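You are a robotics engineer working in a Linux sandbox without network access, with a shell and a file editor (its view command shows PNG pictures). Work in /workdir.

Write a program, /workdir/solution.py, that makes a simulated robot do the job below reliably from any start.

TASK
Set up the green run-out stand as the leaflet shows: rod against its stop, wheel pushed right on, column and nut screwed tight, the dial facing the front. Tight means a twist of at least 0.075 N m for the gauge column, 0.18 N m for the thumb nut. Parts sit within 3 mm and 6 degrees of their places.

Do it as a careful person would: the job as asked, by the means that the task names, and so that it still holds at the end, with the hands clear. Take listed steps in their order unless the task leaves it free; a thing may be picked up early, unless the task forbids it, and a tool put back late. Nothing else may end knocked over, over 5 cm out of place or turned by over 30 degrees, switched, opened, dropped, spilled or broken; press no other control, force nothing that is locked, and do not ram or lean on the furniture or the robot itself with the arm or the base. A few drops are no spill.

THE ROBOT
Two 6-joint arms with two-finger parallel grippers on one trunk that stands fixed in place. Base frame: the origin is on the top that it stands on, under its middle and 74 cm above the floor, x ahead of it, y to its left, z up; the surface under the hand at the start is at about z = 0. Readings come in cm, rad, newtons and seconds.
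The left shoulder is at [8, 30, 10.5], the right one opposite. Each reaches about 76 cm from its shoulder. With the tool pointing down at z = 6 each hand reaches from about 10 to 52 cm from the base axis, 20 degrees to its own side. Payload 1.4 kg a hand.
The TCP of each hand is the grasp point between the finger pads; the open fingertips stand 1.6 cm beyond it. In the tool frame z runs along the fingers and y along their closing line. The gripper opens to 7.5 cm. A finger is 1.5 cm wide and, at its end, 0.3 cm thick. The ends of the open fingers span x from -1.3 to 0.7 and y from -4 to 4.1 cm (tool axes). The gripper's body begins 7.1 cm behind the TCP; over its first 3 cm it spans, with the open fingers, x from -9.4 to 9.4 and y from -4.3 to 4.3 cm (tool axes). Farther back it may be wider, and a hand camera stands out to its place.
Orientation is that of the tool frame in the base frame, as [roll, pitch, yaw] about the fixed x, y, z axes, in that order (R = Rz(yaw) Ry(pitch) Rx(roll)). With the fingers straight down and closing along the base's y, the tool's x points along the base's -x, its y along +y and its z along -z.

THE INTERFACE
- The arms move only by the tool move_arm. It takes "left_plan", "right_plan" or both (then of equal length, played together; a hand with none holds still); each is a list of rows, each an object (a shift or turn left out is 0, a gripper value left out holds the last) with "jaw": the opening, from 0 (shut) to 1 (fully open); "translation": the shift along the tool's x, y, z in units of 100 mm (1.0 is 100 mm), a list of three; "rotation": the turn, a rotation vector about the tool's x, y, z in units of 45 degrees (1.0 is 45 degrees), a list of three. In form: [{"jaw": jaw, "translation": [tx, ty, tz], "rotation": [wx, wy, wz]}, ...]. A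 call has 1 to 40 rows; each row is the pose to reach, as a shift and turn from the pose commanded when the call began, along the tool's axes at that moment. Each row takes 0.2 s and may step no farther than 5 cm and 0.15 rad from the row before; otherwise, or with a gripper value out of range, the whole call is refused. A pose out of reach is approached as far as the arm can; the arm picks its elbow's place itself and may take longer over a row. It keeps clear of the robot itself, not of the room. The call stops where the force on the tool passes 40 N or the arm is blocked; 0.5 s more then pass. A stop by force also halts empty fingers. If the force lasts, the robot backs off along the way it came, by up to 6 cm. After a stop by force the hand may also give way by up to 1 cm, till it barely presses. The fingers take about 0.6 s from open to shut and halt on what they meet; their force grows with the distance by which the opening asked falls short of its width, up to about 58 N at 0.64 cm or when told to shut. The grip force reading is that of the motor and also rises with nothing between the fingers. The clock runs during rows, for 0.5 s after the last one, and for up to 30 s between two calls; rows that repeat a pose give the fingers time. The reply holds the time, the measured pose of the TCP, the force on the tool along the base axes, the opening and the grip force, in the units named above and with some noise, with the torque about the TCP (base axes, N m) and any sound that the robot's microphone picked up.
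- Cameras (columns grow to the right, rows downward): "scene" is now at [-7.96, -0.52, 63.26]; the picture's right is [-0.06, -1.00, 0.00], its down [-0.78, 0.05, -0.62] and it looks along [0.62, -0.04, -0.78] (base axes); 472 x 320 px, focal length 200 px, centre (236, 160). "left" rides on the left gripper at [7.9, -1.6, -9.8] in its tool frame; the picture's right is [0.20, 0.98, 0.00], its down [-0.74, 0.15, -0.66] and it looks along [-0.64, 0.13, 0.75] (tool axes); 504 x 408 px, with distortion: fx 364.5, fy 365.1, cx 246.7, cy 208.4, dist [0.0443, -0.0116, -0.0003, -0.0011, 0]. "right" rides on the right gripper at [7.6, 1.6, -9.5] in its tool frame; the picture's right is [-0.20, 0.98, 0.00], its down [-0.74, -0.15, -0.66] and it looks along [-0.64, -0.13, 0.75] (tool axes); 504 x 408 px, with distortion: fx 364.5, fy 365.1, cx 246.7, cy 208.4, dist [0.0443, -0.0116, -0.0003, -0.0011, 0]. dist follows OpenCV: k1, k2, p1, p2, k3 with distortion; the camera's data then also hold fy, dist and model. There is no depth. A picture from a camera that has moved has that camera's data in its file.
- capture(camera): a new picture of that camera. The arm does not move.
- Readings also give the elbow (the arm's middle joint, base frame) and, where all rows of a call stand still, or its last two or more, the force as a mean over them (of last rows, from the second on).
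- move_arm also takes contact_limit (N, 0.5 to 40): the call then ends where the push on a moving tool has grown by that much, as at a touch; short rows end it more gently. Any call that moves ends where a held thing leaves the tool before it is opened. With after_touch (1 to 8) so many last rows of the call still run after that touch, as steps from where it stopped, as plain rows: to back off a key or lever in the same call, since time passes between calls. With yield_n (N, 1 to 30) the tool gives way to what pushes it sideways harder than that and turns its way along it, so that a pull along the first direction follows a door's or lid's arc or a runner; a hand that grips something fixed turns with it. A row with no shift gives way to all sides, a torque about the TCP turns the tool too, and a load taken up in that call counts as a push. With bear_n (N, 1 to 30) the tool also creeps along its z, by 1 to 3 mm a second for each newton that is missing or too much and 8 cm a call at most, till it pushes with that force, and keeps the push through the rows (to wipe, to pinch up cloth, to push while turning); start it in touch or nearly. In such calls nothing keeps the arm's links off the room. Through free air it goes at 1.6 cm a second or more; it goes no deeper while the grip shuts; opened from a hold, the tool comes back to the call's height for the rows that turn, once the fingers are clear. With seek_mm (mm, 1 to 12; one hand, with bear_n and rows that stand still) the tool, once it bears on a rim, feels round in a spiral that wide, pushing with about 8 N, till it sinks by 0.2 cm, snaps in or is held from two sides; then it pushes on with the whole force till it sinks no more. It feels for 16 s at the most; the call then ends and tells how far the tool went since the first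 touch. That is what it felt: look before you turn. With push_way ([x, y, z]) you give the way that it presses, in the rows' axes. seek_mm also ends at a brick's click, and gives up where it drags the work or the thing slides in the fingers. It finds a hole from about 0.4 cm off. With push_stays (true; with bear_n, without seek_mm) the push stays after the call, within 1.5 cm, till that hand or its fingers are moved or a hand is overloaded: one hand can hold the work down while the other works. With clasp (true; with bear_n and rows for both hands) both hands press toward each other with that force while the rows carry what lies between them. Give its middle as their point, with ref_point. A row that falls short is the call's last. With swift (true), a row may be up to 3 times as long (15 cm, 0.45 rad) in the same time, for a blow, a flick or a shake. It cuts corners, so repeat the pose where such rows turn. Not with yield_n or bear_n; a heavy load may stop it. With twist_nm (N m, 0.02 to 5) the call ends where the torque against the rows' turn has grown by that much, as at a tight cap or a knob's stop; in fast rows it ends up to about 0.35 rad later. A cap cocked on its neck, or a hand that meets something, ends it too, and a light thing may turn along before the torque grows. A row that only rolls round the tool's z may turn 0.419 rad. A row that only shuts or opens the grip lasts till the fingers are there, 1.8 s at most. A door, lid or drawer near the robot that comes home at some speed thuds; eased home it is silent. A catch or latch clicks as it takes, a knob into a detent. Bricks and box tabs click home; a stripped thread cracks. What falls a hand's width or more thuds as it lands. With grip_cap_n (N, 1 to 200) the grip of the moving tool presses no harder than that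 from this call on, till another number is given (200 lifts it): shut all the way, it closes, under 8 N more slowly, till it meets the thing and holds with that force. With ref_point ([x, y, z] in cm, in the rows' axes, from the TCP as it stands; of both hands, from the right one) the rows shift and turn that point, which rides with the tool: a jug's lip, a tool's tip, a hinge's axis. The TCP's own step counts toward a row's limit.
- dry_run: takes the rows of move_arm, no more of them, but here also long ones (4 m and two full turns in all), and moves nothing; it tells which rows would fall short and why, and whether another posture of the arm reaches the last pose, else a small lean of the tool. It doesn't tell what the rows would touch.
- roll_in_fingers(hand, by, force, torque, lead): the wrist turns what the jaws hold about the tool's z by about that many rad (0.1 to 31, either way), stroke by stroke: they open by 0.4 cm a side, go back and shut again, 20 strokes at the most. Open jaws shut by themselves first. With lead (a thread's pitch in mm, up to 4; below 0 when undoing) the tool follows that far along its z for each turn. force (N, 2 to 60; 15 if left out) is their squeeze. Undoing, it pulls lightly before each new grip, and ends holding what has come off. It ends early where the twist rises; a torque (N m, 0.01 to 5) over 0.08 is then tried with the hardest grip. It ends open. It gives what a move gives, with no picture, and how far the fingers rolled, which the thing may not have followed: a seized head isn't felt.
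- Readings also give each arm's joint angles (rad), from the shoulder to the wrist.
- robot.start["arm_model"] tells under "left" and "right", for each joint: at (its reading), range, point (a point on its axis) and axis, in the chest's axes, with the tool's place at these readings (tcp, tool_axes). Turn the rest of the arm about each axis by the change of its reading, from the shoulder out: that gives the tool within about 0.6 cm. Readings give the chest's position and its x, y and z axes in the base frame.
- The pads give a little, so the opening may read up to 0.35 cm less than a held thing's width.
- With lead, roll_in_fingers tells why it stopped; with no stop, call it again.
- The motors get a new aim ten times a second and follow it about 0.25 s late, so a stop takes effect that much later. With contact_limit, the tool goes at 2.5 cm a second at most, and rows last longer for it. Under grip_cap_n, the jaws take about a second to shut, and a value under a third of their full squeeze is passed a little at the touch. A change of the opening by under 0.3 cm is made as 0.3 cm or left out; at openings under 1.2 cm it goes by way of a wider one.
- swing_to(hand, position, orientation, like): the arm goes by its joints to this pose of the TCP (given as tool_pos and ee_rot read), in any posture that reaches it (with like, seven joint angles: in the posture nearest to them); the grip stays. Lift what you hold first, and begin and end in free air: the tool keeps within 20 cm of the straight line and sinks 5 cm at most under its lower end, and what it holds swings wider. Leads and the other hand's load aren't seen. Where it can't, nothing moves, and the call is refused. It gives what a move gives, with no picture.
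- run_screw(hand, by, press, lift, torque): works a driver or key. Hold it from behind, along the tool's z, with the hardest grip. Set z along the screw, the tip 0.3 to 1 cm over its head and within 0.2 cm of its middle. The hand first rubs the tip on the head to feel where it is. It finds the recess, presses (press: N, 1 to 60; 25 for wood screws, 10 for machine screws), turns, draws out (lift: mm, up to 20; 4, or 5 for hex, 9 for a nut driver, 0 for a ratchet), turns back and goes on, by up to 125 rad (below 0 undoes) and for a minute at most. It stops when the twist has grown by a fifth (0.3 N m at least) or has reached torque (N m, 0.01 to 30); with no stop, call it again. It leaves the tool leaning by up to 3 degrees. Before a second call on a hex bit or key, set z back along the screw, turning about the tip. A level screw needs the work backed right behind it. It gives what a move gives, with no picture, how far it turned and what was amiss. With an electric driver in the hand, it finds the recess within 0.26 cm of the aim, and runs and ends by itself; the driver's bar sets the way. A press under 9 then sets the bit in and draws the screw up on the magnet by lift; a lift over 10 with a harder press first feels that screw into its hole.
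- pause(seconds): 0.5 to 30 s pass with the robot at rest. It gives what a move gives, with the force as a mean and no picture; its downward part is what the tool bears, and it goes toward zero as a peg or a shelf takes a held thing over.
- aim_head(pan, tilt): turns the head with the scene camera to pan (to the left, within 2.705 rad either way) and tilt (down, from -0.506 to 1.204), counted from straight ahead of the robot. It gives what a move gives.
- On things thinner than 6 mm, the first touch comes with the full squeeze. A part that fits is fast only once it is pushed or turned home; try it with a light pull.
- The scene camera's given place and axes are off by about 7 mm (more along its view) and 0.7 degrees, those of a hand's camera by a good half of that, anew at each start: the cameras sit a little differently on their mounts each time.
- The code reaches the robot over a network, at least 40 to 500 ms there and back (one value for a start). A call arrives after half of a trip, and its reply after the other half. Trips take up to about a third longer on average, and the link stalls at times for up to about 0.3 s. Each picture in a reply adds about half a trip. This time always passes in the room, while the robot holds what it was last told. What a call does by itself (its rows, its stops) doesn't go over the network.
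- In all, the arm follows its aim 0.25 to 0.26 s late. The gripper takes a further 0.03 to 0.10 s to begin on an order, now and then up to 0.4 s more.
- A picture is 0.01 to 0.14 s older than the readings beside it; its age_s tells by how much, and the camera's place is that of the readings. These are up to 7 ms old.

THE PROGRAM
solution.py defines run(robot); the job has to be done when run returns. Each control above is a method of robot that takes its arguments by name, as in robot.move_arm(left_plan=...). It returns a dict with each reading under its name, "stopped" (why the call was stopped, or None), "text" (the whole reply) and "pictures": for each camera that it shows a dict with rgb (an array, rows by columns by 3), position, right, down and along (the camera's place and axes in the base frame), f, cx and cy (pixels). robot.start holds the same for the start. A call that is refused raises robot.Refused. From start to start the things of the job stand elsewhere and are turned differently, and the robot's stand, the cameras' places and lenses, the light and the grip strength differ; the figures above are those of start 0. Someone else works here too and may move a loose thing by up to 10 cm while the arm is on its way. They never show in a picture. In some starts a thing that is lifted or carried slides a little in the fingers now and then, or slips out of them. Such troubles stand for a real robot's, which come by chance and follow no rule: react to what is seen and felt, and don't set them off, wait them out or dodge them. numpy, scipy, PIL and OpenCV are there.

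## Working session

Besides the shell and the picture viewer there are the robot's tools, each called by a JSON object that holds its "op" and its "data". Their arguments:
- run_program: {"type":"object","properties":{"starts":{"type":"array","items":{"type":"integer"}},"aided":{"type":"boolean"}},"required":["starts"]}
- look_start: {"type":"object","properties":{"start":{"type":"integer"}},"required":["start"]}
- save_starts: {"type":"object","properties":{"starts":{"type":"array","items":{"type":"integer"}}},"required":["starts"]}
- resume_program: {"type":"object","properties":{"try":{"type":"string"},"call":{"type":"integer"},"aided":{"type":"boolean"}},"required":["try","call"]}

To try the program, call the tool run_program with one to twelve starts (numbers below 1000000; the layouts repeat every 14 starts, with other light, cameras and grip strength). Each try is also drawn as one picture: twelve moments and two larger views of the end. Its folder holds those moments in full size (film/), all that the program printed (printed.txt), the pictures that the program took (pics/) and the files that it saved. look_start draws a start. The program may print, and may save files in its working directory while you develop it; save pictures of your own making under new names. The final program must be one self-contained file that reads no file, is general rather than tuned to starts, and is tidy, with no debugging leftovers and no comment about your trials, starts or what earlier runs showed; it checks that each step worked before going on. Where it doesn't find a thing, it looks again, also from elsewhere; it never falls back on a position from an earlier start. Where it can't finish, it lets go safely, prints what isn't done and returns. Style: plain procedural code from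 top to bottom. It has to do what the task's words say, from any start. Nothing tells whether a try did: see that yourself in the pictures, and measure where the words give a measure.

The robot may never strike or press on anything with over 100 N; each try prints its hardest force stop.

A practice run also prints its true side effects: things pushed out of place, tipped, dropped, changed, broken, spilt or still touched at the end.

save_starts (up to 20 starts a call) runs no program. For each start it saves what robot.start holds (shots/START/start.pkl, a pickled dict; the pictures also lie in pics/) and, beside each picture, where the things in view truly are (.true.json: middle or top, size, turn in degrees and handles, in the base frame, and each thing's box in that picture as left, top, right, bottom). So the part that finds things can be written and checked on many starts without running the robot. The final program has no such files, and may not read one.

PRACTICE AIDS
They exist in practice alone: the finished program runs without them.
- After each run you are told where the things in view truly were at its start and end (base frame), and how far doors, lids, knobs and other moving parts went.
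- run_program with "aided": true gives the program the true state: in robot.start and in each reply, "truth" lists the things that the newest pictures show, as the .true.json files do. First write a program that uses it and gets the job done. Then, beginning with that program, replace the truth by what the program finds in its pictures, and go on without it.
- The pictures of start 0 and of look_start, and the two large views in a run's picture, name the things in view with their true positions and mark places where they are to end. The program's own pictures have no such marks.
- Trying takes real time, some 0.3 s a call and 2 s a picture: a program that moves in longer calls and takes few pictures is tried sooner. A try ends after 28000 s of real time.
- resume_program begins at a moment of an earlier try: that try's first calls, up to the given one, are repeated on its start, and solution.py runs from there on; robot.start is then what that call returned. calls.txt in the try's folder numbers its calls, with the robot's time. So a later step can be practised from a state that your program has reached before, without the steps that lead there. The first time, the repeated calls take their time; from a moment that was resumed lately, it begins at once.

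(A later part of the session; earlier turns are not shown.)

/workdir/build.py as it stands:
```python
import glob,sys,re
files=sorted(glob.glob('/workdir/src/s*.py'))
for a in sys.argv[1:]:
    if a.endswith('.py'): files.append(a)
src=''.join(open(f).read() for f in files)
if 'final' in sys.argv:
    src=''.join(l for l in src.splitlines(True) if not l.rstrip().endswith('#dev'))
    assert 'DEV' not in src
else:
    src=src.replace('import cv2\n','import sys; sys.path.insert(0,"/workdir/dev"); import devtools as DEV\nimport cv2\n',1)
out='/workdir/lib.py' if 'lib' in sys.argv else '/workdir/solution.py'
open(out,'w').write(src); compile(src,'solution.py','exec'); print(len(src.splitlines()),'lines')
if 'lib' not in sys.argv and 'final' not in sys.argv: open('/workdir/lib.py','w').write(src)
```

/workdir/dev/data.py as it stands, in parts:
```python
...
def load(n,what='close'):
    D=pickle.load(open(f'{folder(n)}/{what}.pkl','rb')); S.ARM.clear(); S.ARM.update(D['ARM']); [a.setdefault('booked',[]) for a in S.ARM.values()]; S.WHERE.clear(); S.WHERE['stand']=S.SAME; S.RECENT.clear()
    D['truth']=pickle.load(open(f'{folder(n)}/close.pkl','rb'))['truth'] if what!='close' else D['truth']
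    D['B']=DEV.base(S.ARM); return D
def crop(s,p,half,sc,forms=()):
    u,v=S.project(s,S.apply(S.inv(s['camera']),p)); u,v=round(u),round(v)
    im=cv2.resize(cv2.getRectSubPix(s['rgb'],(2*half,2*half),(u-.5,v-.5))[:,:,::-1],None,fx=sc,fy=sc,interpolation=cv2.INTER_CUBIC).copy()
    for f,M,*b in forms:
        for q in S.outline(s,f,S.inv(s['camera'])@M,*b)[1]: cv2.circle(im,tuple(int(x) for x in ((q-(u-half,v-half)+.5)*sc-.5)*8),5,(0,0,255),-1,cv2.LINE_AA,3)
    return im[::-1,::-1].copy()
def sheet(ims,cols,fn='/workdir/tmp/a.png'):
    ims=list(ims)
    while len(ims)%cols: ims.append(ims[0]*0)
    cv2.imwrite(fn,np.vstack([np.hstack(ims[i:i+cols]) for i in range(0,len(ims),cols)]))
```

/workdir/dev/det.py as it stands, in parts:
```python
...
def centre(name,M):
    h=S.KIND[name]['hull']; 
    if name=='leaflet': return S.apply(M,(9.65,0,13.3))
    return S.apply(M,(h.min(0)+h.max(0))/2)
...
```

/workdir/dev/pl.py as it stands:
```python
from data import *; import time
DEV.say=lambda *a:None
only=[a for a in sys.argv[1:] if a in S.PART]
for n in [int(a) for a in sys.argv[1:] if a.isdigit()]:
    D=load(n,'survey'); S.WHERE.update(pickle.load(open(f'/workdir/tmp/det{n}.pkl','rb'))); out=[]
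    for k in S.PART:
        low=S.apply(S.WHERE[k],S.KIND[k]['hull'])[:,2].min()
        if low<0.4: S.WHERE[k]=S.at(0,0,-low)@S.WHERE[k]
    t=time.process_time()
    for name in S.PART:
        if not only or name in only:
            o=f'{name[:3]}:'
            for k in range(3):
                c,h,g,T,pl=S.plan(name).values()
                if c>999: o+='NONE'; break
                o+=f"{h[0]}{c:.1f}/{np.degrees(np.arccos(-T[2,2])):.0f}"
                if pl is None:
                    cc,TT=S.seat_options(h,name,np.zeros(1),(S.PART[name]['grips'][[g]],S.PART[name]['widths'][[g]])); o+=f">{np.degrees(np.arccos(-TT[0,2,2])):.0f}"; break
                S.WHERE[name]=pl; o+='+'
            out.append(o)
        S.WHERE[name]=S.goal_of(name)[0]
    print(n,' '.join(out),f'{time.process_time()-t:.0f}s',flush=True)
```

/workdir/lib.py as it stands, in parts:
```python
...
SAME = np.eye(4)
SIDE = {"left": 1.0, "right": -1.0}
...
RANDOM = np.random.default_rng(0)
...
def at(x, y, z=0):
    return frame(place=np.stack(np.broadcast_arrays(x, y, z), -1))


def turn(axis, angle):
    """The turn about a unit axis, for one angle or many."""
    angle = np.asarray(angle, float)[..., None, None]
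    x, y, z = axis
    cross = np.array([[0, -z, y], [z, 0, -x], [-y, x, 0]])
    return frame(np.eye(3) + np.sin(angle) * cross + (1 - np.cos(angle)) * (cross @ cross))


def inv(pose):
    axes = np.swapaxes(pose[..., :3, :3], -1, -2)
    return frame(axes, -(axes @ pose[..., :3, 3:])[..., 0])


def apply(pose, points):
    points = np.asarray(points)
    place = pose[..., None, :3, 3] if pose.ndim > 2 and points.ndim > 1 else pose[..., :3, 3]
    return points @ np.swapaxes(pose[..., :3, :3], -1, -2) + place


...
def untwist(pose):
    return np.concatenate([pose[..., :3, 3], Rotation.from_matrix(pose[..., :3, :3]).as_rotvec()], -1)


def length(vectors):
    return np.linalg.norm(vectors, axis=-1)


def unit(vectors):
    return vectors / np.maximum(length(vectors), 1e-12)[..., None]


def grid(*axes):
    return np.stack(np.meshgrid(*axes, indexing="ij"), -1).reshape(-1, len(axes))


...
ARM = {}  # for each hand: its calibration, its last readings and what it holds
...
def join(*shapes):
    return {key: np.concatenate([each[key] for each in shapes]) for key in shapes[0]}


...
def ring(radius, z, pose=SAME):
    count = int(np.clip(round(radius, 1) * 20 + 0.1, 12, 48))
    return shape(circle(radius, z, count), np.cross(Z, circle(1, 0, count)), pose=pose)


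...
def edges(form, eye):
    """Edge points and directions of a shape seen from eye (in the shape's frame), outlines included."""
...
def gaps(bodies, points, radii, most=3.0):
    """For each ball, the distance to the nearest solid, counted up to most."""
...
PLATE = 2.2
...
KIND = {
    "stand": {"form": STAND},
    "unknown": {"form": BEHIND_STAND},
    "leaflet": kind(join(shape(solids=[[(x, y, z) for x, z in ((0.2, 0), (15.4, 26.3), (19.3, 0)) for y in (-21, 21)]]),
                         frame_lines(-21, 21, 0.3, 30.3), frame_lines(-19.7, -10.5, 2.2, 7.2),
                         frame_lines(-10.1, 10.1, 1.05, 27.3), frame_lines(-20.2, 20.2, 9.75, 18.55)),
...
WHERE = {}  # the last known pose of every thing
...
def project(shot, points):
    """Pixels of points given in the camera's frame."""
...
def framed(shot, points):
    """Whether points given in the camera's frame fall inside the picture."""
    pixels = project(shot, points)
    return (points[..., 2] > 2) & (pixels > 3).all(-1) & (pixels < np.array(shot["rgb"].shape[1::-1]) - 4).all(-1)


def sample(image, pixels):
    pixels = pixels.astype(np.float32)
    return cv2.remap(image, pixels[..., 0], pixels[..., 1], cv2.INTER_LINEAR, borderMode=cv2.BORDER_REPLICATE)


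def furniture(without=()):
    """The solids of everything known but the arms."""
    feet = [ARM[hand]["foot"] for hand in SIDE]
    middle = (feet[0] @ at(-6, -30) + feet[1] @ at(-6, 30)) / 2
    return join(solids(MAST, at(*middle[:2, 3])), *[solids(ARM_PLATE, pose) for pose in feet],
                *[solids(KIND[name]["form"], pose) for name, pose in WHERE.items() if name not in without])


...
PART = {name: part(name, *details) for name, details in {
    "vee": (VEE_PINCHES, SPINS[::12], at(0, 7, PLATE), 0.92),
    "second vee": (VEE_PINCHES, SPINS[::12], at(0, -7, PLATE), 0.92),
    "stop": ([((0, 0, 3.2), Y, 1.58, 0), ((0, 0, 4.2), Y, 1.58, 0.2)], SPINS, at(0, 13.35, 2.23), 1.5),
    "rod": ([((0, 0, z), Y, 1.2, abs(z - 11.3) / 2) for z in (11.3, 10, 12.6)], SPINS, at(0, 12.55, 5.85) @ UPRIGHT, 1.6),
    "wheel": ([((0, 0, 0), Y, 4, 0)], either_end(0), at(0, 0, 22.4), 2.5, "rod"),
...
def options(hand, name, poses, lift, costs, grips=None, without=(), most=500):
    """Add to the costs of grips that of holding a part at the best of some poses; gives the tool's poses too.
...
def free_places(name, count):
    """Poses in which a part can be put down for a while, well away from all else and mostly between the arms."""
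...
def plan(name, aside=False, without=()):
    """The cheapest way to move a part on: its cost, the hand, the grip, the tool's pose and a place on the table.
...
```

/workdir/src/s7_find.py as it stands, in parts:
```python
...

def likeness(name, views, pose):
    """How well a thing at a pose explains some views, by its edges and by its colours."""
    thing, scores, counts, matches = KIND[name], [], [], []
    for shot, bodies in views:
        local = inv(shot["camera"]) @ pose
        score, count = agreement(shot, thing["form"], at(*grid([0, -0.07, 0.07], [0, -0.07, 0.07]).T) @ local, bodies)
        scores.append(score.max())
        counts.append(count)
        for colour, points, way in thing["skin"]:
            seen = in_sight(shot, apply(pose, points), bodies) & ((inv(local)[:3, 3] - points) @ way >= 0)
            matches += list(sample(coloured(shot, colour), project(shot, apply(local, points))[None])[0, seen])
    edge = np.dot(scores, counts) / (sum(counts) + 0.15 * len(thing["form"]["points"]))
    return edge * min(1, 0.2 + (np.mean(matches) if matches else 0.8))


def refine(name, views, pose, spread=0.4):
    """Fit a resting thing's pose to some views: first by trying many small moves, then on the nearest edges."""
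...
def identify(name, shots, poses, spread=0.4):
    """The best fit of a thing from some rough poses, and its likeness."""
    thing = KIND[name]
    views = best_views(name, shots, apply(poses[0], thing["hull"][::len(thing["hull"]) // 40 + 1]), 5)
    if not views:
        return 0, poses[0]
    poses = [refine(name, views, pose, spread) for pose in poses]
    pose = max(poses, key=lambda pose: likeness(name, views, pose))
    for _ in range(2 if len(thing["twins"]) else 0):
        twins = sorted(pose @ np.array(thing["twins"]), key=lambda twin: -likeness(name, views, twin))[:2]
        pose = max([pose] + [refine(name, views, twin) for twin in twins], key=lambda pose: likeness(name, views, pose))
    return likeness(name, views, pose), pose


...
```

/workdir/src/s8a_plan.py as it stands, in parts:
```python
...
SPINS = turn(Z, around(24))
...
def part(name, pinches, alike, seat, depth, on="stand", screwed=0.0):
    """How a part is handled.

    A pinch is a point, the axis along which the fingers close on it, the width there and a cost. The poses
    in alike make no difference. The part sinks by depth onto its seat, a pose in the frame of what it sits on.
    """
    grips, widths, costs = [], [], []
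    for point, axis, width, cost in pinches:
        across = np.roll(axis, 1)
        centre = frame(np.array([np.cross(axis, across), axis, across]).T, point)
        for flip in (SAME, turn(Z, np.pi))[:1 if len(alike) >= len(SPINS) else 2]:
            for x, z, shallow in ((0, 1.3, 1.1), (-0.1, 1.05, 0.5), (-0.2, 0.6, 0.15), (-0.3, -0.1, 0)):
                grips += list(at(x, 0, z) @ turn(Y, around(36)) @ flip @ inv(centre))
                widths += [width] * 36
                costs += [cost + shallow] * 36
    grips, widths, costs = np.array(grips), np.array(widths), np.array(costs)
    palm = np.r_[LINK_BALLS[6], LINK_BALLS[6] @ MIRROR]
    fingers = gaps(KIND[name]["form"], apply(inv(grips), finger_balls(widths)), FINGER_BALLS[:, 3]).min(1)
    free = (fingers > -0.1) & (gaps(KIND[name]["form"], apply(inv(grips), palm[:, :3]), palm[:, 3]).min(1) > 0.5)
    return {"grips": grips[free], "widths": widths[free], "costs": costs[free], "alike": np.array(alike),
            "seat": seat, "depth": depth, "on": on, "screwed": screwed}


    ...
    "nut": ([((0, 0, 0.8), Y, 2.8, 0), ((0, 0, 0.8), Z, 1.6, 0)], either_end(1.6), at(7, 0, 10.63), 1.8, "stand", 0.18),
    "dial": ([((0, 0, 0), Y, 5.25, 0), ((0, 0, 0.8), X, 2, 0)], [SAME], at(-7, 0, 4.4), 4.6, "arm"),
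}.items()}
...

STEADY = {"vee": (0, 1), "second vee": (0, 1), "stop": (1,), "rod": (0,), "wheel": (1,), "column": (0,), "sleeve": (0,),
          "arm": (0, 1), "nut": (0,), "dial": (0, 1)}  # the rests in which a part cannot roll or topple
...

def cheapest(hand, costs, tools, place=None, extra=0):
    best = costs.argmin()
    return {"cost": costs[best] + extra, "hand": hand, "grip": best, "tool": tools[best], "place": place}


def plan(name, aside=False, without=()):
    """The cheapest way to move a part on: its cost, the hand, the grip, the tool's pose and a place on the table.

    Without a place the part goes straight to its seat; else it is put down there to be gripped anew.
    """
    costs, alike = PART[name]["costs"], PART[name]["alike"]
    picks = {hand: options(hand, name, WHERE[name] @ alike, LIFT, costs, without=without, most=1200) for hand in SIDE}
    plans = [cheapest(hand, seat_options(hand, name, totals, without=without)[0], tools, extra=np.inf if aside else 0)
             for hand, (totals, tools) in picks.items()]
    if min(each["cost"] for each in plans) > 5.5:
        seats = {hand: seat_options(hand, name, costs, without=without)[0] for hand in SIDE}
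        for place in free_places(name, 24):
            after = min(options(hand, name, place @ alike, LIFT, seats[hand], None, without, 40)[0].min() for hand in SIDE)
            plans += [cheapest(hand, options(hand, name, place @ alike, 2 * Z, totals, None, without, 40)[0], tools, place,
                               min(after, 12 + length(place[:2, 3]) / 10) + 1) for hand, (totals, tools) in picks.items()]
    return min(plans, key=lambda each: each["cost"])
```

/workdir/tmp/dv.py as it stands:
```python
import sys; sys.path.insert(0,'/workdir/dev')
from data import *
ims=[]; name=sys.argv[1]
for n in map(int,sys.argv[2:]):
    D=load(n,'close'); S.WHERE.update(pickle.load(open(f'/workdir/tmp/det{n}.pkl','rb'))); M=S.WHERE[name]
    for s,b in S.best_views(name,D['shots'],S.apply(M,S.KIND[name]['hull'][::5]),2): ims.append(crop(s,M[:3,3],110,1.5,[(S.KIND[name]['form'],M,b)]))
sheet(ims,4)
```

View /workdir/tmp/a.png

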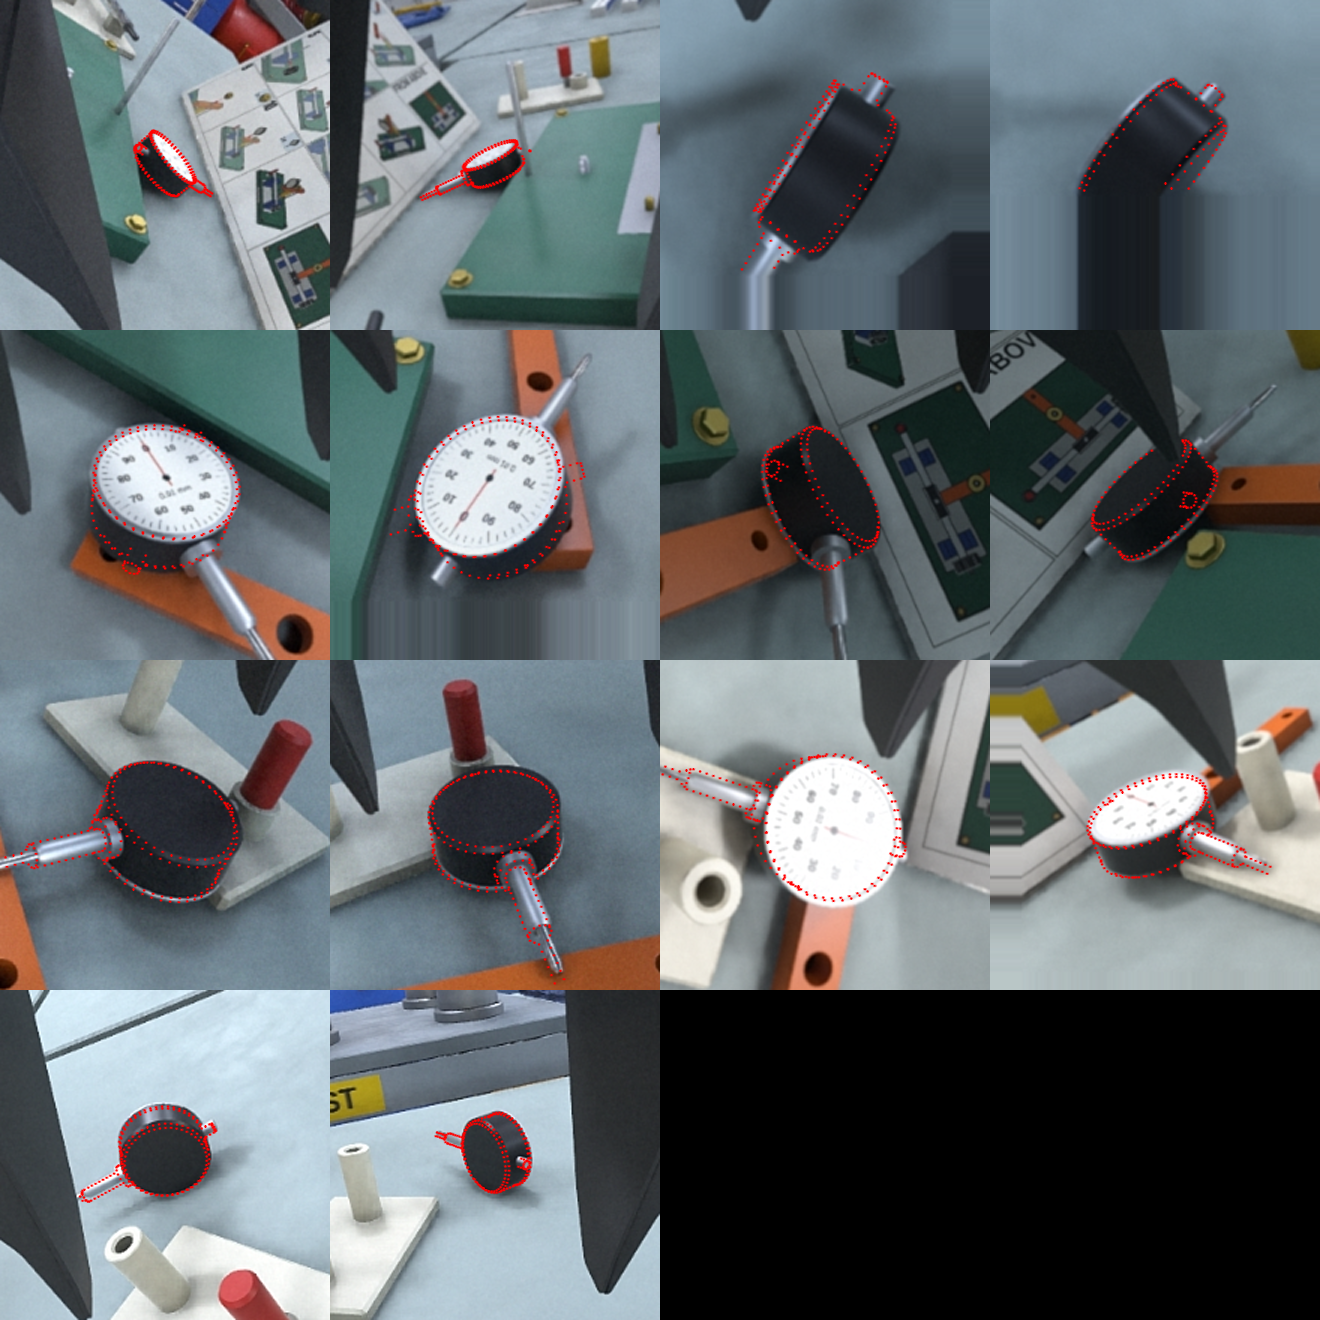

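```bash
cd /workdir/dev; export OMP_NUM_THREADS=1 OPENBLAS_NUM_THREADS=1; cat > ../tmp/t.py <<'E'
import sys; sys.path.insert(0,'/workdir/dev')
from data import *
P=S.PART['column']; G=P['grips']; I=S.inv(G); th=np.degrees(np.arccos(-I[:,2,2]))*np.sign(I[:,2,0]); d=S.apply(I,(0,0,0)); 
desc=lambda i:f"{th[i]:.0f}/z{(I[i,2,3]):.1f}/c{P['costs'][i]:.1f}"
for n in (1,3,7,10,11,0):
    D=load(n,'survey'); S.WHERE.update(pickle.load(open(f'/workdir/tmp/det{n}.pkl','rb')))
    k='column'; low=S.apply(S.WHERE[k],S.KIND[k]['hull'])[:,2].min(); S.WHERE[k]=S.at(0,0,-low)@S.WHERE[k]
    M=S.WHERE[k]; print(n,low,S.apply(S.inv(D['B'])@M,[(0,0,0),(0,0,10)]).round(1).tolist(),np.degrees(np.arccos(M[2,2])))
    for h in S.SIDE:
        c,T=S.options(h,'column',M@S.SPINS,S.LIFT,P['costs'],most=1200); ok=np.nonzero(np.isfinite(c)&(abs(th)<75))[0]; print(' ',h,np.isfinite(c).sum(),[desc(i) for i in ok[np.argsort(abs(th[ok]))][:6]])
ok=np.zeros(len(G),bool)
for pl in S.free_places('column',24):
    for h in S.SIDE: ok|=np.isfinite(S.options(h,'column',pl@S.SPINS,2*S.Z,P['costs'])[0])
print([desc(i) for i in np.nonzero(ok&(abs(th)>55))[0]])
E
python ../tmp/t.py
```

```text
1 -0.2809293300298479 [[25.3, -32.5, 1.8], [32.7, -25.9, 0.3]] 98.66635177671112
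  left 7 ['70/z3.6/c1.3', '-70/z1.5/c1.3']
  right 102 ['-70/z3.6/c1.3', '-70/z3.5/c0.7', '-70/z1.5/c1.3', '-70/z1.4/c0.7', '-70/z1.1/c0.3']
3 -0.10950670484741587 [[21.9, -36.4, 1.5], [12.6, -32.8, 0.4]] 96.05735387383915
  left 0 []
  right 10 []
7 -0.08082118149138418 [[12.4, -17.6, 1.7], [14.7, -27.2, 0.3]] 97.95964716194037
  left 12 []
  right 47 ['60/z1.7/c0.7', '60/z1.7/c1.3', '70/z3.6/c1.3', '-70/z3.6/c1.3', '70/z1.5/c1.3', '70/z3.7/c0.7']
10 -0.04004300673347383 [[19.8, -18.4, 1.5], [12.4, -25.1, 0.4]] 96.75412703661232
  left 21 []
  right 8 []
11 -0.06330170641514377 [[22.3, -15.9, 1.6], [15.6, -23.2, 0.3]] 97.46390196234167
  left 42 []
  right 22 []
0 -0.11090685774242282 [[14.1, -19.5, 1.6], [14.3, -29.5, 0.4]] 97.04803486433426
  left 8 []
  right 29 ['70/z1.5/c1.3']
['-60/z6.3/c1.4', '60/z6.2/c0.8', '60/z6.1/c0.4', '-60/z5.7/c0.4', '60/z5.8/c0.3', '60/z7.0/c1.4', '60/z7.0/c0.8', '-60/z6.8/c0.8', '60/z6.9/c0.5', '60/z6.6/c0.3', '60/z7.8/c1.5', '-60/z7.9/c1.5', '-70/z7.6/c1.5', '70/z7.7/c0.9', '-60/z7.6/c0.9', '70/z7.6/c0.5', '60/z7.7/c0.5', '60/z7.4/c0.4']
```

```bash
cd /workdir; export OMP_NUM_THREADS=1 OPENBLAS_NUM_THREADS=1; python - <<'E'
p='/workdir/src/s8a_plan.py'; s=open(p).read()
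s=s.replace("((0, 1.3, 1.1), (-0.1, 1.05, 0.5), (-0.2, 0.6, 0.15), (-0.3, -0.1, 0))","((0, 1.3, 1.1), (-0.05, 1.15, 0.7), (-0.1, 0.95, 0.4), (-0.2, 0.55, 0.15), (-0.3, -0.1, 0))")
s=s.replace("        across = np.roll(axis, 1)\n","        across = unit(np.cross(axis, X + Z if axis[1] < 0.5 else X) * 1.0) if 0 else (Y if axis[0] else X)\n")
s=s.replace("unit(np.cross(axis, X + Z if axis[1] < 0.5 else X) * 1.0) if 0 else (Y if axis[0] else X)","Y if axis[0] else X")
s=s.replace('''"dial": ([((0, 0, 0), Y, 5.25, 0), ((0, 0, 0.8), X, 2, 0)], [SAME]''','''"dial": ([((0, 0, 0), apply(turn(X, angle), Y), 5.25, abs(angle) / 2) for angle in (-0.9, -0.45, 0, 0.45, 0.9)]
             + [((0, y, z), X, 2, 0.1) for y, z in ((0, 0.8), (1.2, 0), (-1.2, 0))] + [((0, 0, -4), Y, 0.78, 2.5)], [SAME]''')
a=s.index("STEADY ="); b=s.index("def cheapest")
s=s[:a]+'''STEADY = {"vee": (0, 1), "second vee": (0, 1), "stop": (1,), "rod": (0,), "wheel": (1,), "column": (0, 0, 1), "sleeve": (0,),
          "arm": (0, 1), "nut": (0,), "dial": (0, 1)}  # the rests in which a part may be left
LIFT = 3.5 * Z


def free_places(name, count):
    """Poses in which a part can be put down for a while, well away from all else and mostly between the arms."""
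    thing, middle = KIND[name], (ARM["left"]["foot"] + ARM["right"]["foot"])[:2, 3] / 2
    spots = np.r_[RANDOM.uniform((8, -18), (26, 18), (4 * count, 2)), RANDOM.uniform((8, -45), (40, 45), (6 * count, 2))]
    rests = np.array(thing["rests"])[RANDOM.choice(STEADY[name], len(spots))]
    poses = at(*(middle + RANDOM.permutation(spots)).T) @ turn(Z, RANDOM.uniform(0, 2 * np.pi, len(spots))) @ rests
    points = thing["hull"][::len(thing["hull"]) // 30 + 1]
    room = gaps(furniture((name,)), apply(poses, points), 0, 4.5).min(1)
    poses = poses[np.argsort(-room, kind="stable")[:min(count, (room > 3).sum())]]
    if name == "column":
        ledges = at(*grid([6.5, 9], [-13, -10.5, 10.5, 13], [PLATE]).T)
        poses = np.r_[poses, ledges[gaps(furniture((name, "stand")), apply(ledges, points), 0).min(1) > 2]]
    return poses


def rested(name, pose):
    """A pose set right in the rest that it is near, if it is near one on the table."""
    middle = KIND[name]["middle"]
    for rest in KIND[name]["rests"]:
        offset = pose @ inv(rest)
        level = turn(Z, np.arctan2(offset[1, 0], offset[0, 0])) @ rest
        shift = apply(pose, middle) - apply(level, middle)
        if offset[2, 2] > np.cos(0.07) and abs(shift[2]) < 0.45:
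            return at(*shift[:2]) @ level
    return pose


def likest(name, pose, other):
    """Of the poses that make no difference to a part, the one nearest to another."""
    poses = pose @ PART[name]["alike"]
    pose = poses[length(untwist(inv(poses) @ other)[:, 3:]).argmin()]
    return pose @ turn(Z, untwist(inv(pose) @ other)[5] * (len(poses) >= len(SPINS)))


def misfit(name, pose, other):
    """By how many cm and rad two poses of a part differ."""
    pose = likest(name, pose, other)
    middle = KIND[name]["hull"].mean(0)
    return length(apply(pose, middle) - apply(other, middle)), length(untwist(inv(pose) @ other)[3:])


'''+s[b:]
s=s.replace('''    picks = {hand: options(hand, name, WHERE[name] @ alike,''','''    picks = {hand: options(hand, name, rested(name, WHERE[name]) @ alike,''')
open(p,'w').write(s)

p='/workdir/src/s7_find.py'; s=open(p).read()
s=s.replace('''def likeness(name, views, pose):
    """How well a thing at a pose explains some views, by its edges and by its colours."""''','''def likeness(name, views, pose, summed=False):
    """How well a thing at a pose explains some views by its edges and colours: on average, or summed over the edges."""''')
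s=s.replace('''    edge = np.dot(scores, counts) / (sum(counts) + 0.15 * len(thing["form"]["points"]))
''','''    edge = np.dot(scores, counts) - 0.15 * sum(counts) if summed else np.dot(scores, counts) / (sum(counts) + 0.15 * len(thing["form"]["points"]))
    edge *= 1 - min(max(-0.6 - apply(pose, thing["hull"])[:, 2].min(), 0) / 4, 0.5)
''')
s=s.replace('''key=lambda twin: -likeness(name, views, twin))[:2]
        pose = max([pose] + [refine(name, views, twin) for twin in twins], key=lambda pose: likeness(name, views, pose))''','''key=lambda twin: -likeness(name, views, twin, True))[:2]
        pose = max([pose] + [refine(name, views, twin) for twin in twins], key=lambda pose: likeness(name, views, pose, True))''')
s=s.lstrip('\n')
open(p,'w').write(s)
p='/workdir/dev/pl.py'; s=open(p).read()
s=s.replace("""    for k in S.PART:
        low=S.apply(S.WHERE[k],S.KIND[k]['hull'])[:,2].min()
        if low<0.4: S.WHERE[k]=S.at(0,0,-low)@S.WHERE[k]
""","")
open(p,'w').write(s)
E
python build.py lib; cd dev; (python det.py 0 1 2 3 4 5 6 dial > ../tmp/o1 2>&1 & python det.py 7 8 9 10 11 12 13 dial > ../tmp/o2 2>&1; wait); cat ../tmp/o1 ../tmp/o2 | tr '\n' ' '; echo; (python pl.py 0 1 2 3 4 5 6 column arm dial > ../tmp/o1 2>&1 & python pl.py 7 8 9 10 11 12 13 column arm dial > ../tmp/o2 2>&1; wait); cat ../tmp/o1 ../tmp/o2;  sed -i "s/D=load(n,'close')/D=load(n,'survey')/; s/110,1.5/55,2.2/; s/sheet(ims,4)/sheet(ims,6)/" ../tmp/dv.py; python ../tmp/dv.py dial 3 9 13 7 8 10 11 6 4
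```

```text
1372 lines
0 dia 62 8s 1 dia 63 8s 2 dia 58 8s 3 dia 61 8s 4 dia 60 8s 5 dia 55 4s 6 dia 45(3) 41s 7 dia 65 8s 8 dia 58 8s 9 dia 61(24) 15s 10 dia 59 8s 11 dia 61 9s 12 dia 60 12s 13 dia 58 7s 
0 col:r13.0/15+r6.5/36+r2.1/20>20 arm:r3.6/20>20 dia:r5.4/43>55 4s
1 col:r8.3/26+l2.2/20>20 arm:r4.4/30>30 dia:r4.3/41>50 2s
2 col:l5.8/36+l1.2/10>10 arm:r10.2/20+r5.1/40>40 dia:r5.4/10>80 3s
3 col:r12.6/14+r5.5/36+r1.3/10>10 arm:r7.5/0+r3.6/20>20 dia:NONE 5s
4 col:r0.8/10>10 arm:r8.1/0+r3.7/10>10 dia:r6.8/40>66 2s
5 col:r7.1/26+l1.7/20>20 arm:r8.1/10+l3.6/20>20 dia:r5.2/6>80 3s
6 col:r1.5/10>10 arm:l8.8/10+r4.0/20>20 dia:r5.6/20>72 2s
7 col:l14.5/20+l6.2/36+l1.4/10>10 arm:r8.9/0+l4.0/20>20 dia:r6.4/12+r2.8/30>60 6s
8 col:r1.7/10>10 arm:r3.9/30>30 dia:r9.5/15+r5.2/10>80 2s
9 col:r1.6/10>10 arm:l4.0/30>30 dia:NONE 2s
10 col:l13.2/15+l5.9/36+l1.8/20>20 arm:r3.8/20>20 dia:r4.4/28>60 4s
11 col:r12.4/4+r6.0/36+l1.0/10>10 arm:r10.4/0+r4.7/40>40 dia:r4.4/9>90 5s
12 col:r5.6/36+l0.8/10>10 arm:r8.5/10+l3.6/20>20 dia:r8.0/20>78 4s
13 col:r1.2/10>10 arm:r4.0/20>20 dia:NONE 1s
```

View /workdir/tmp/a.png

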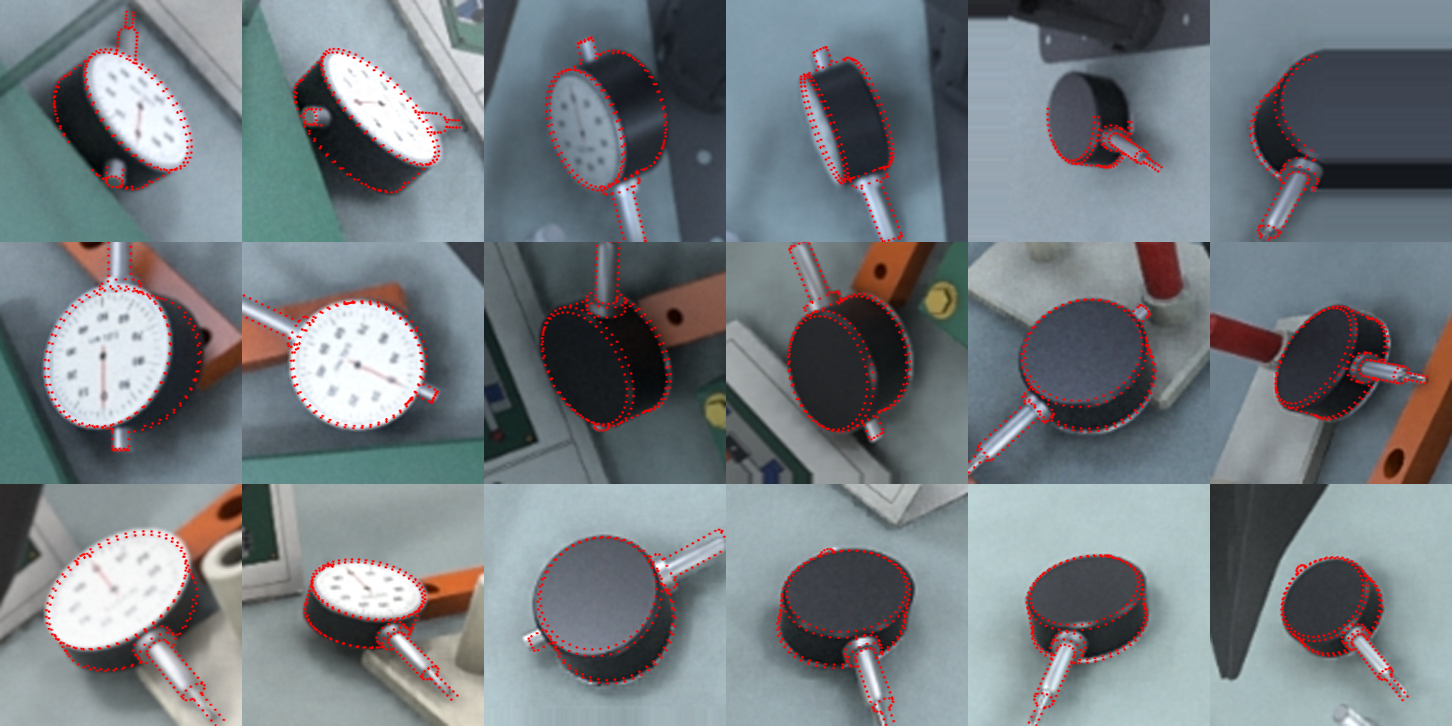

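```bash
cd /workdir/dev; export OMP_NUM_THREADS=1 OPENBLAS_NUM_THREADS=1; cat > ../tmp/t.py <<'E'
import sys; sys.path.insert(0,'/workdir/dev')
from data import *
P=S.PART['dial']
cl=S.clearance
def spy(*a,**k): r=cl(*a,**k); print('  cl',len(r),np.percentile(r,[50,90,100]),end=''); return r
for n in (3,9,13):
    D=load(n,'survey'); S.WHERE.update(pickle.load(open(f'/workdir/tmp/det{n}.pkl','rb')))
    M=S.WHERE['dial']; print(n,D['truth']['dial']['centre'],(S.inv(D['B'])@M)[:3].round(2).T.tolist(), M[:3,3],S.WHERE['leaflet'][:3,3])
    S.clearance=spy
    for h in S.SIDE:
        c,T=S.options(h,'dial',S.rested('dial',M)[None],S.LIFT,P['costs'],most=1200); print(' ',h,np.isfinite(c).sum(),c.min())
    S.clearance=cl
    print(S.plan('dial',aside=True)['cost'])
E
python ../tmp/t.py; cd ..; python -c "
import cv2,numpy as np
cv2.imwrite('tmp/a.png',np.hstack([cv2.resize(cv2.imread(f'shots/{n}/pics/000_scene.png')[100:,60:420],None,fx=1.5,fy=1.5) for n in (3,9,13)]))"
```

```text
3 [47.8, -6.7, 1.4] [[-0.24, -0.0, -0.97], [0.37, -0.93, -0.09], [-0.9, -0.38, 0.22], [44.55, -7.59, 1.8]] [16.027 -3.869  1.801] [22.817 -0.337  0.417]
  cl 25 [-1.765 -1.089 -0.824]  left 0 inf
  cl 85 [-0.533  0.269  1.386]  cl 18 [0.932 2.226 2.935]  cl 18 [1.884 2.159 2.673]  cl 18 [0.78  1.778 1.814]  cl 18 [0.949 1.646 1.785]  right 18 1.6750516506550766
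17.215989874228093
9 [12.7, -24.8, 2.0] [[-0.95, -0.32, -0.01], [0.12, -0.34, -0.93], [0.29, -0.88, 0.37], [13.26, -26.29, 2.61]] [-16.8   -23.125   2.612] [22.909 -0.557  0.412]
  cl 37 [-3.282 -2.709 -2.235]  left 0 inf
  cl 119 [-1.909 -0.869  0.226]  cl 2 [-0.388 -0.365 -0.359]  right 0 inf
inf
13 [14.1, -31.2, 1.0] [[0.01, -0.0, 1.0], [-0.91, 0.42, 0.01], [-0.42, -0.91, 0.0], [11.44, -33.24, 1.1]] [-16.58  -29.45    1.095] [ 20.336 -12.209   0.265]
  cl 6 [-5.349 -3.864 -3.848]  left 0 inf
  cl 68 [-3.03  -1.658 -1.195]  right 0 inf
inf
```

View /workdir/tmp/a.png

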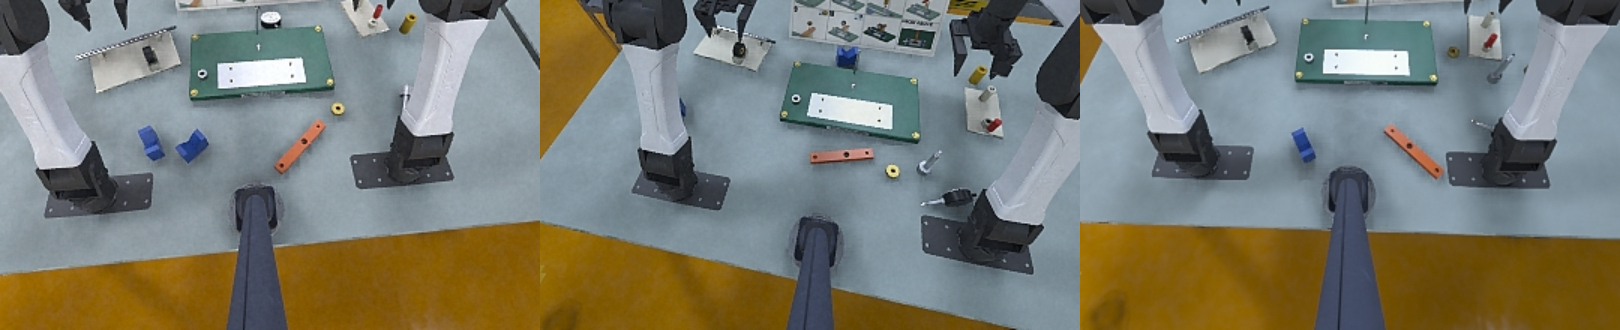

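```bash
cd /workdir/dev; export OMP_NUM_THREADS=1 OPENBLAS_NUM_THREADS=1; cat > ../tmp/t.py <<'E'
import sys; sys.path.insert(0,'/workdir/dev')
from data import *
ims=[]
for n in (9,13,0):
    D=load(n,'close'); S.WHERE.update(pickle.load(open(f'/workdir/tmp/det{n}.pkl','rb')))
    F=S.ARM['right']['foot']; print(n,S.ARM['right']['errors'],S.length(F[:3,3]-S.ARM['left']['foot'][:3,3]))
    P=S.apply(F,S.grid([4,8],[-4,0,4,9],[1,5]))
    sc=[S.framed(s,S.apply(S.inv(s['camera']),P)).mean()/(20+S.length(s['camera'][:3,3]-P.mean(0))) for s in D['shots']]
    for i in np.argsort(sc)[::-1][:2]:
        s=D['shots'][i]; s['rgb']=np.uint8(255*(s['rgb']/255)**0.6)
        ims.append(crop(s,P.mean(0),130,2,[(S.ARM_PLATE,F),(S.join(S.ring(4,1.2),S.ring(4,4),S.ring(4,7)),F)]))
sheet(ims,3)
E
python ../tmp/t.py
```

```text
9 [ 4.789 -5.348 -0.226 -0.001 -0.012  0.085  0.085  0.     0.002 -0.015  0.039 -0.041  0.072  0.105 -0.056  0.    -0.004 -0.   ] 59.479097249678986
13 [ 4.244 -1.055 -0.566 -0.004 -0.012  0.056  0.056 -0.    -0.     0.074  0.04  -0.006 -0.014  0.162 -0.089  0.    -0.001 -0.   ] 59.960654452680686
0 [ 2.396 -1.156 -0.657 -0.009 -0.021  0.02   0.02   0.01   0.003  0.088 -0.034 -0.033  0.105 -0.081 -0.081  0.001 -0.004 -0.   ] 59.7842934581112
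```

View /workdir/tmp/a.png

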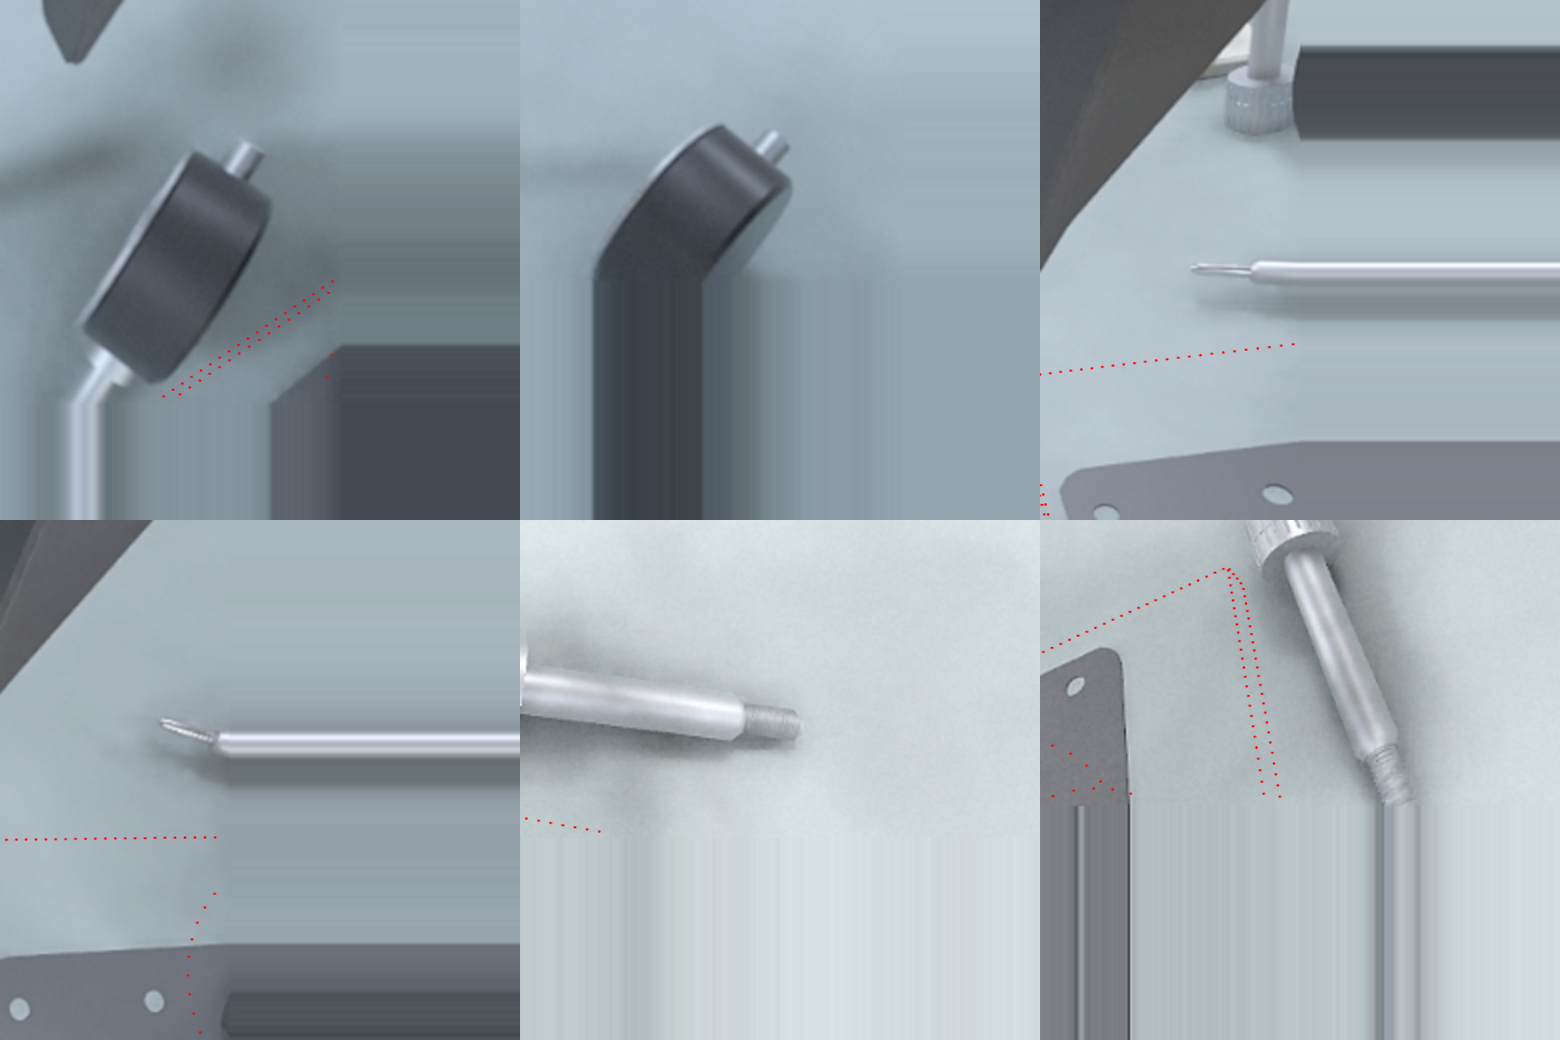

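```bash
cd /workdir/dev; export OMP_NUM_THREADS=1 OPENBLAS_NUM_THREADS=1; cat > ../tmp/t.py <<'E'
import sys; sys.path.insert(0,'/workdir/dev')
from data import *; from det import centre
Bs={}
for n in range(14):
    D=load(n,'survey'); W=pickle.load(open(f'/workdir/tmp/det{n}.pkl','rb')); A=[];Bp=[]
    for k in ('vee','second vee','stop','sleeve','nut','arm','wheel','rod','column'):
        c=centre(k,W[k]); T=[np.array(D['truth'][j]['centre']) for j in (('vee','vee2') if 'vee' in k else (k,)) if j in D['truth']]
        if not T: continue
        t=min(T,key=lambda t:S.length(S.apply(D['B'],t)-c))
        if S.length(S.apply(D['B'],t)-c)<5: A.append(t); Bp.append(c)
    A=np.array(A); Bp=np.array(Bp); a=(A-A.mean(0))[:,:2]@[1,1j]; b=(Bp-Bp.mean(0))[:,:2]@[1,1j]; z=(b*a.conj()).sum()/(a*a.conj()).sum()
    R=S.turn(S.Z,np.angle(z)); B=S.at(*(Bp.mean(0)-S.apply(R,A.mean(0)))[:2])@R; Bs[n]=B; res=Bp-S.apply(B,A)
    print(n,'scale %.4f'%abs(z),'rms',np.sqrt((res**2).mean(0)).round(2),'dz %.2f'%res[:,2].mean(),*[S.untwist(S.inv(B)@S.ARM[h]['foot'])[:5].round(3) for h in S.SIDE],S.ARM['left']['offset'][1:4].round(3))
pickle.dump(Bs,open('/workdir/tmp/B.pkl','wb'))
E
python ../tmp/t.py
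```

```text
0 scale 1.0017 rms [0.05 0.11 0.09] dz -0.06 [ 4.821 29.582  0.085  0.    -0.014] [  8.402 -30.09   -0.657  -0.01   -0.02 ] [ 0.01   0.006 -0.058]
1 scale 1.0005 rms [0.06 0.02 0.1 ] dz -0.07 [ 4.997 30.323 -0.101  0.007 -0.013] [  6.762 -29.983  -0.397  -0.006  -0.007] [ 0.004  0.002 -0.05 ]
2 scale 1.0020 rms [0.04 0.1  0.05] dz -0.02 [ 4.282 30.232 -0.168 -0.001 -0.001] [  4.011 -30.631   0.25   -0.013  -0.016] [-0.006  0.001 -0.073]
3 scale 1.0031 rms [0.06 0.1  0.06] dz -0.04 [ 7.203 29.972 -0.509  0.008 -0.019] [  7.582 -29.942  -0.364  -0.007  -0.014] [ 0.011 -0.004  0.051]
4 scale 1.0049 rms [0.04 0.22 0.1 ] dz -0.05 [ 6.836 29.95  -0.332  0.011 -0.016] [  6.863 -29.927  -0.77   -0.     -0.014] [0.002 0.002 0.033]
5 scale 1.0024 rms [0.03 0.1  0.09] dz -0.05 [ 5.765 30.073 -0.414  0.001 -0.015] [  6.173 -30.65   -0.202  -0.008  -0.012] [ 0.007 -0.007 -0.005]
6 scale 1.0009 rms [0.06 0.04 0.07] dz -0.04 [ 5.833 30.429 -0.137  0.006 -0.024] [  5.242 -29.493  -0.035   0.004  -0.016] [ 0.012  0.009 -0.026]
7 scale 1.0012 rms [0.05 0.05 0.07] dz -0.04 [ 7.698 29.398 -0.486  0.004 -0.015] [  6.417 -30.254  -0.161  -0.007  -0.014] [0.005 0.002 0.065]
8 scale 0.9997 rms [0.05 0.03 0.07] dz -0.01 [ 5.849 30.299 -0.086  0.004 -0.014] [  7.237 -29.639  -0.343  -0.006  -0.013] [ 0.005  0.009 -0.021]
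9 scale 1.0005 rms [0.04 0.07 0.1 ] dz -0.05 [ 7.277 29.575 -0.292  0.001 -0.017] [  5.85  -29.887  -0.226  -0.002  -0.012] [0.008 0.009 0.044]
10 scale 1.0012 rms [0.06 0.03 0.1 ] dz -0.06 [ 3.329 30.296  0.224  0.011  0.004] [  6.286 -30.481  -0.185  -0.008  -0.012] [-0.005 -0.001 -0.113]
11 scale 1.0034 rms [0.07 0.11 0.08] dz -0.07 [ 6.871 30.742 -0.531  0.005 -0.022] [  3.38  -30.223   0.099  -0.006  -0.007] [ 0.012 -0.001  0.032]
12 scale 1.0001 rms [0.05 0.02 0.05] dz -0.01 [ 5.771 29.863 -0.62   0.001 -0.012] [  5.271 -30.316   0.18   -0.005  -0.016] [ 0.005 -0.011 -0.005]
13 scale 1.0018 rms [0.09 0.1  0.1 ] dz -0.06 [ 5.648 30.005 -0.303  0.005 -0.024] [  7.823 -29.915  -0.566  -0.004  -0.011] [ 0.012  0.002 -0.024]
```

```bash
cd /workdir/dev; export OMP_NUM_THREADS=1 OPENBLAS_NUM_THREADS=1; cat > ../tmp/t.py <<'E'
import sys; sys.path.insert(0,'/workdir/dev')
from data import *
Bs=pickle.load(open('/workdir/tmp/B.pkl','rb')); ims=[]
for n,h in ((0,'right'),(13,'right'),(9,'right'),(11,'right'),(2,'right'),(10,'left'),(7,'left'),(3,'right')):
    D=load(n,'close'); B=Bs[n]; F=S.inv(B)@S.ARM[h]['foot']; y0=30*S.SIDE[h]
    xs=np.linspace(20,-2,330); ys=np.linspace(y0+13,y0-13,390); P=S.apply(B,S.grid(xs,ys,[0.2]))
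    core=S.apply(B,S.grid([6,9,11],y0+np.array([-9,-6,0,6,9]),[0.2]))
    s=max(D['shots'],key=lambda s:S.framed(s,S.apply(S.inv(s['camera']),core)).mean()/(20+S.length(s['camera'][:3,3]-core.mean(0))))
    im=S.sample(np.uint8(255*(s['rgb'][:,:,::-1]/255)**0.6),S.project(s,S.apply(S.inv(s['camera']),P)).reshape(330,390,2)).copy()
    im[~S.framed(s,S.apply(S.inv(s['camera']),P)).reshape(330,390)]=255
    px=lambda x,y:(int((y0+13-y)*15),int((20-x)*15))
    cv2.drawMarker(im,px(6,y0),(0,200,0)); cv2.drawMarker(im,px(*F[:2,3]),(0,0,255)); cv2.rectangle(im,px(9.6,y0+10),px(2.4,y0-10),(0,200,0),1); cv2.putText(im,f"{n} cam {S.apply(S.inv(B),s['camera'][:3,3]).round()}",(3,14),0,0.5,(0,0,255)); ims.append(im)
sheet(ims,4)
E
python ../tmp/t.py
```

```text
(no output)
```

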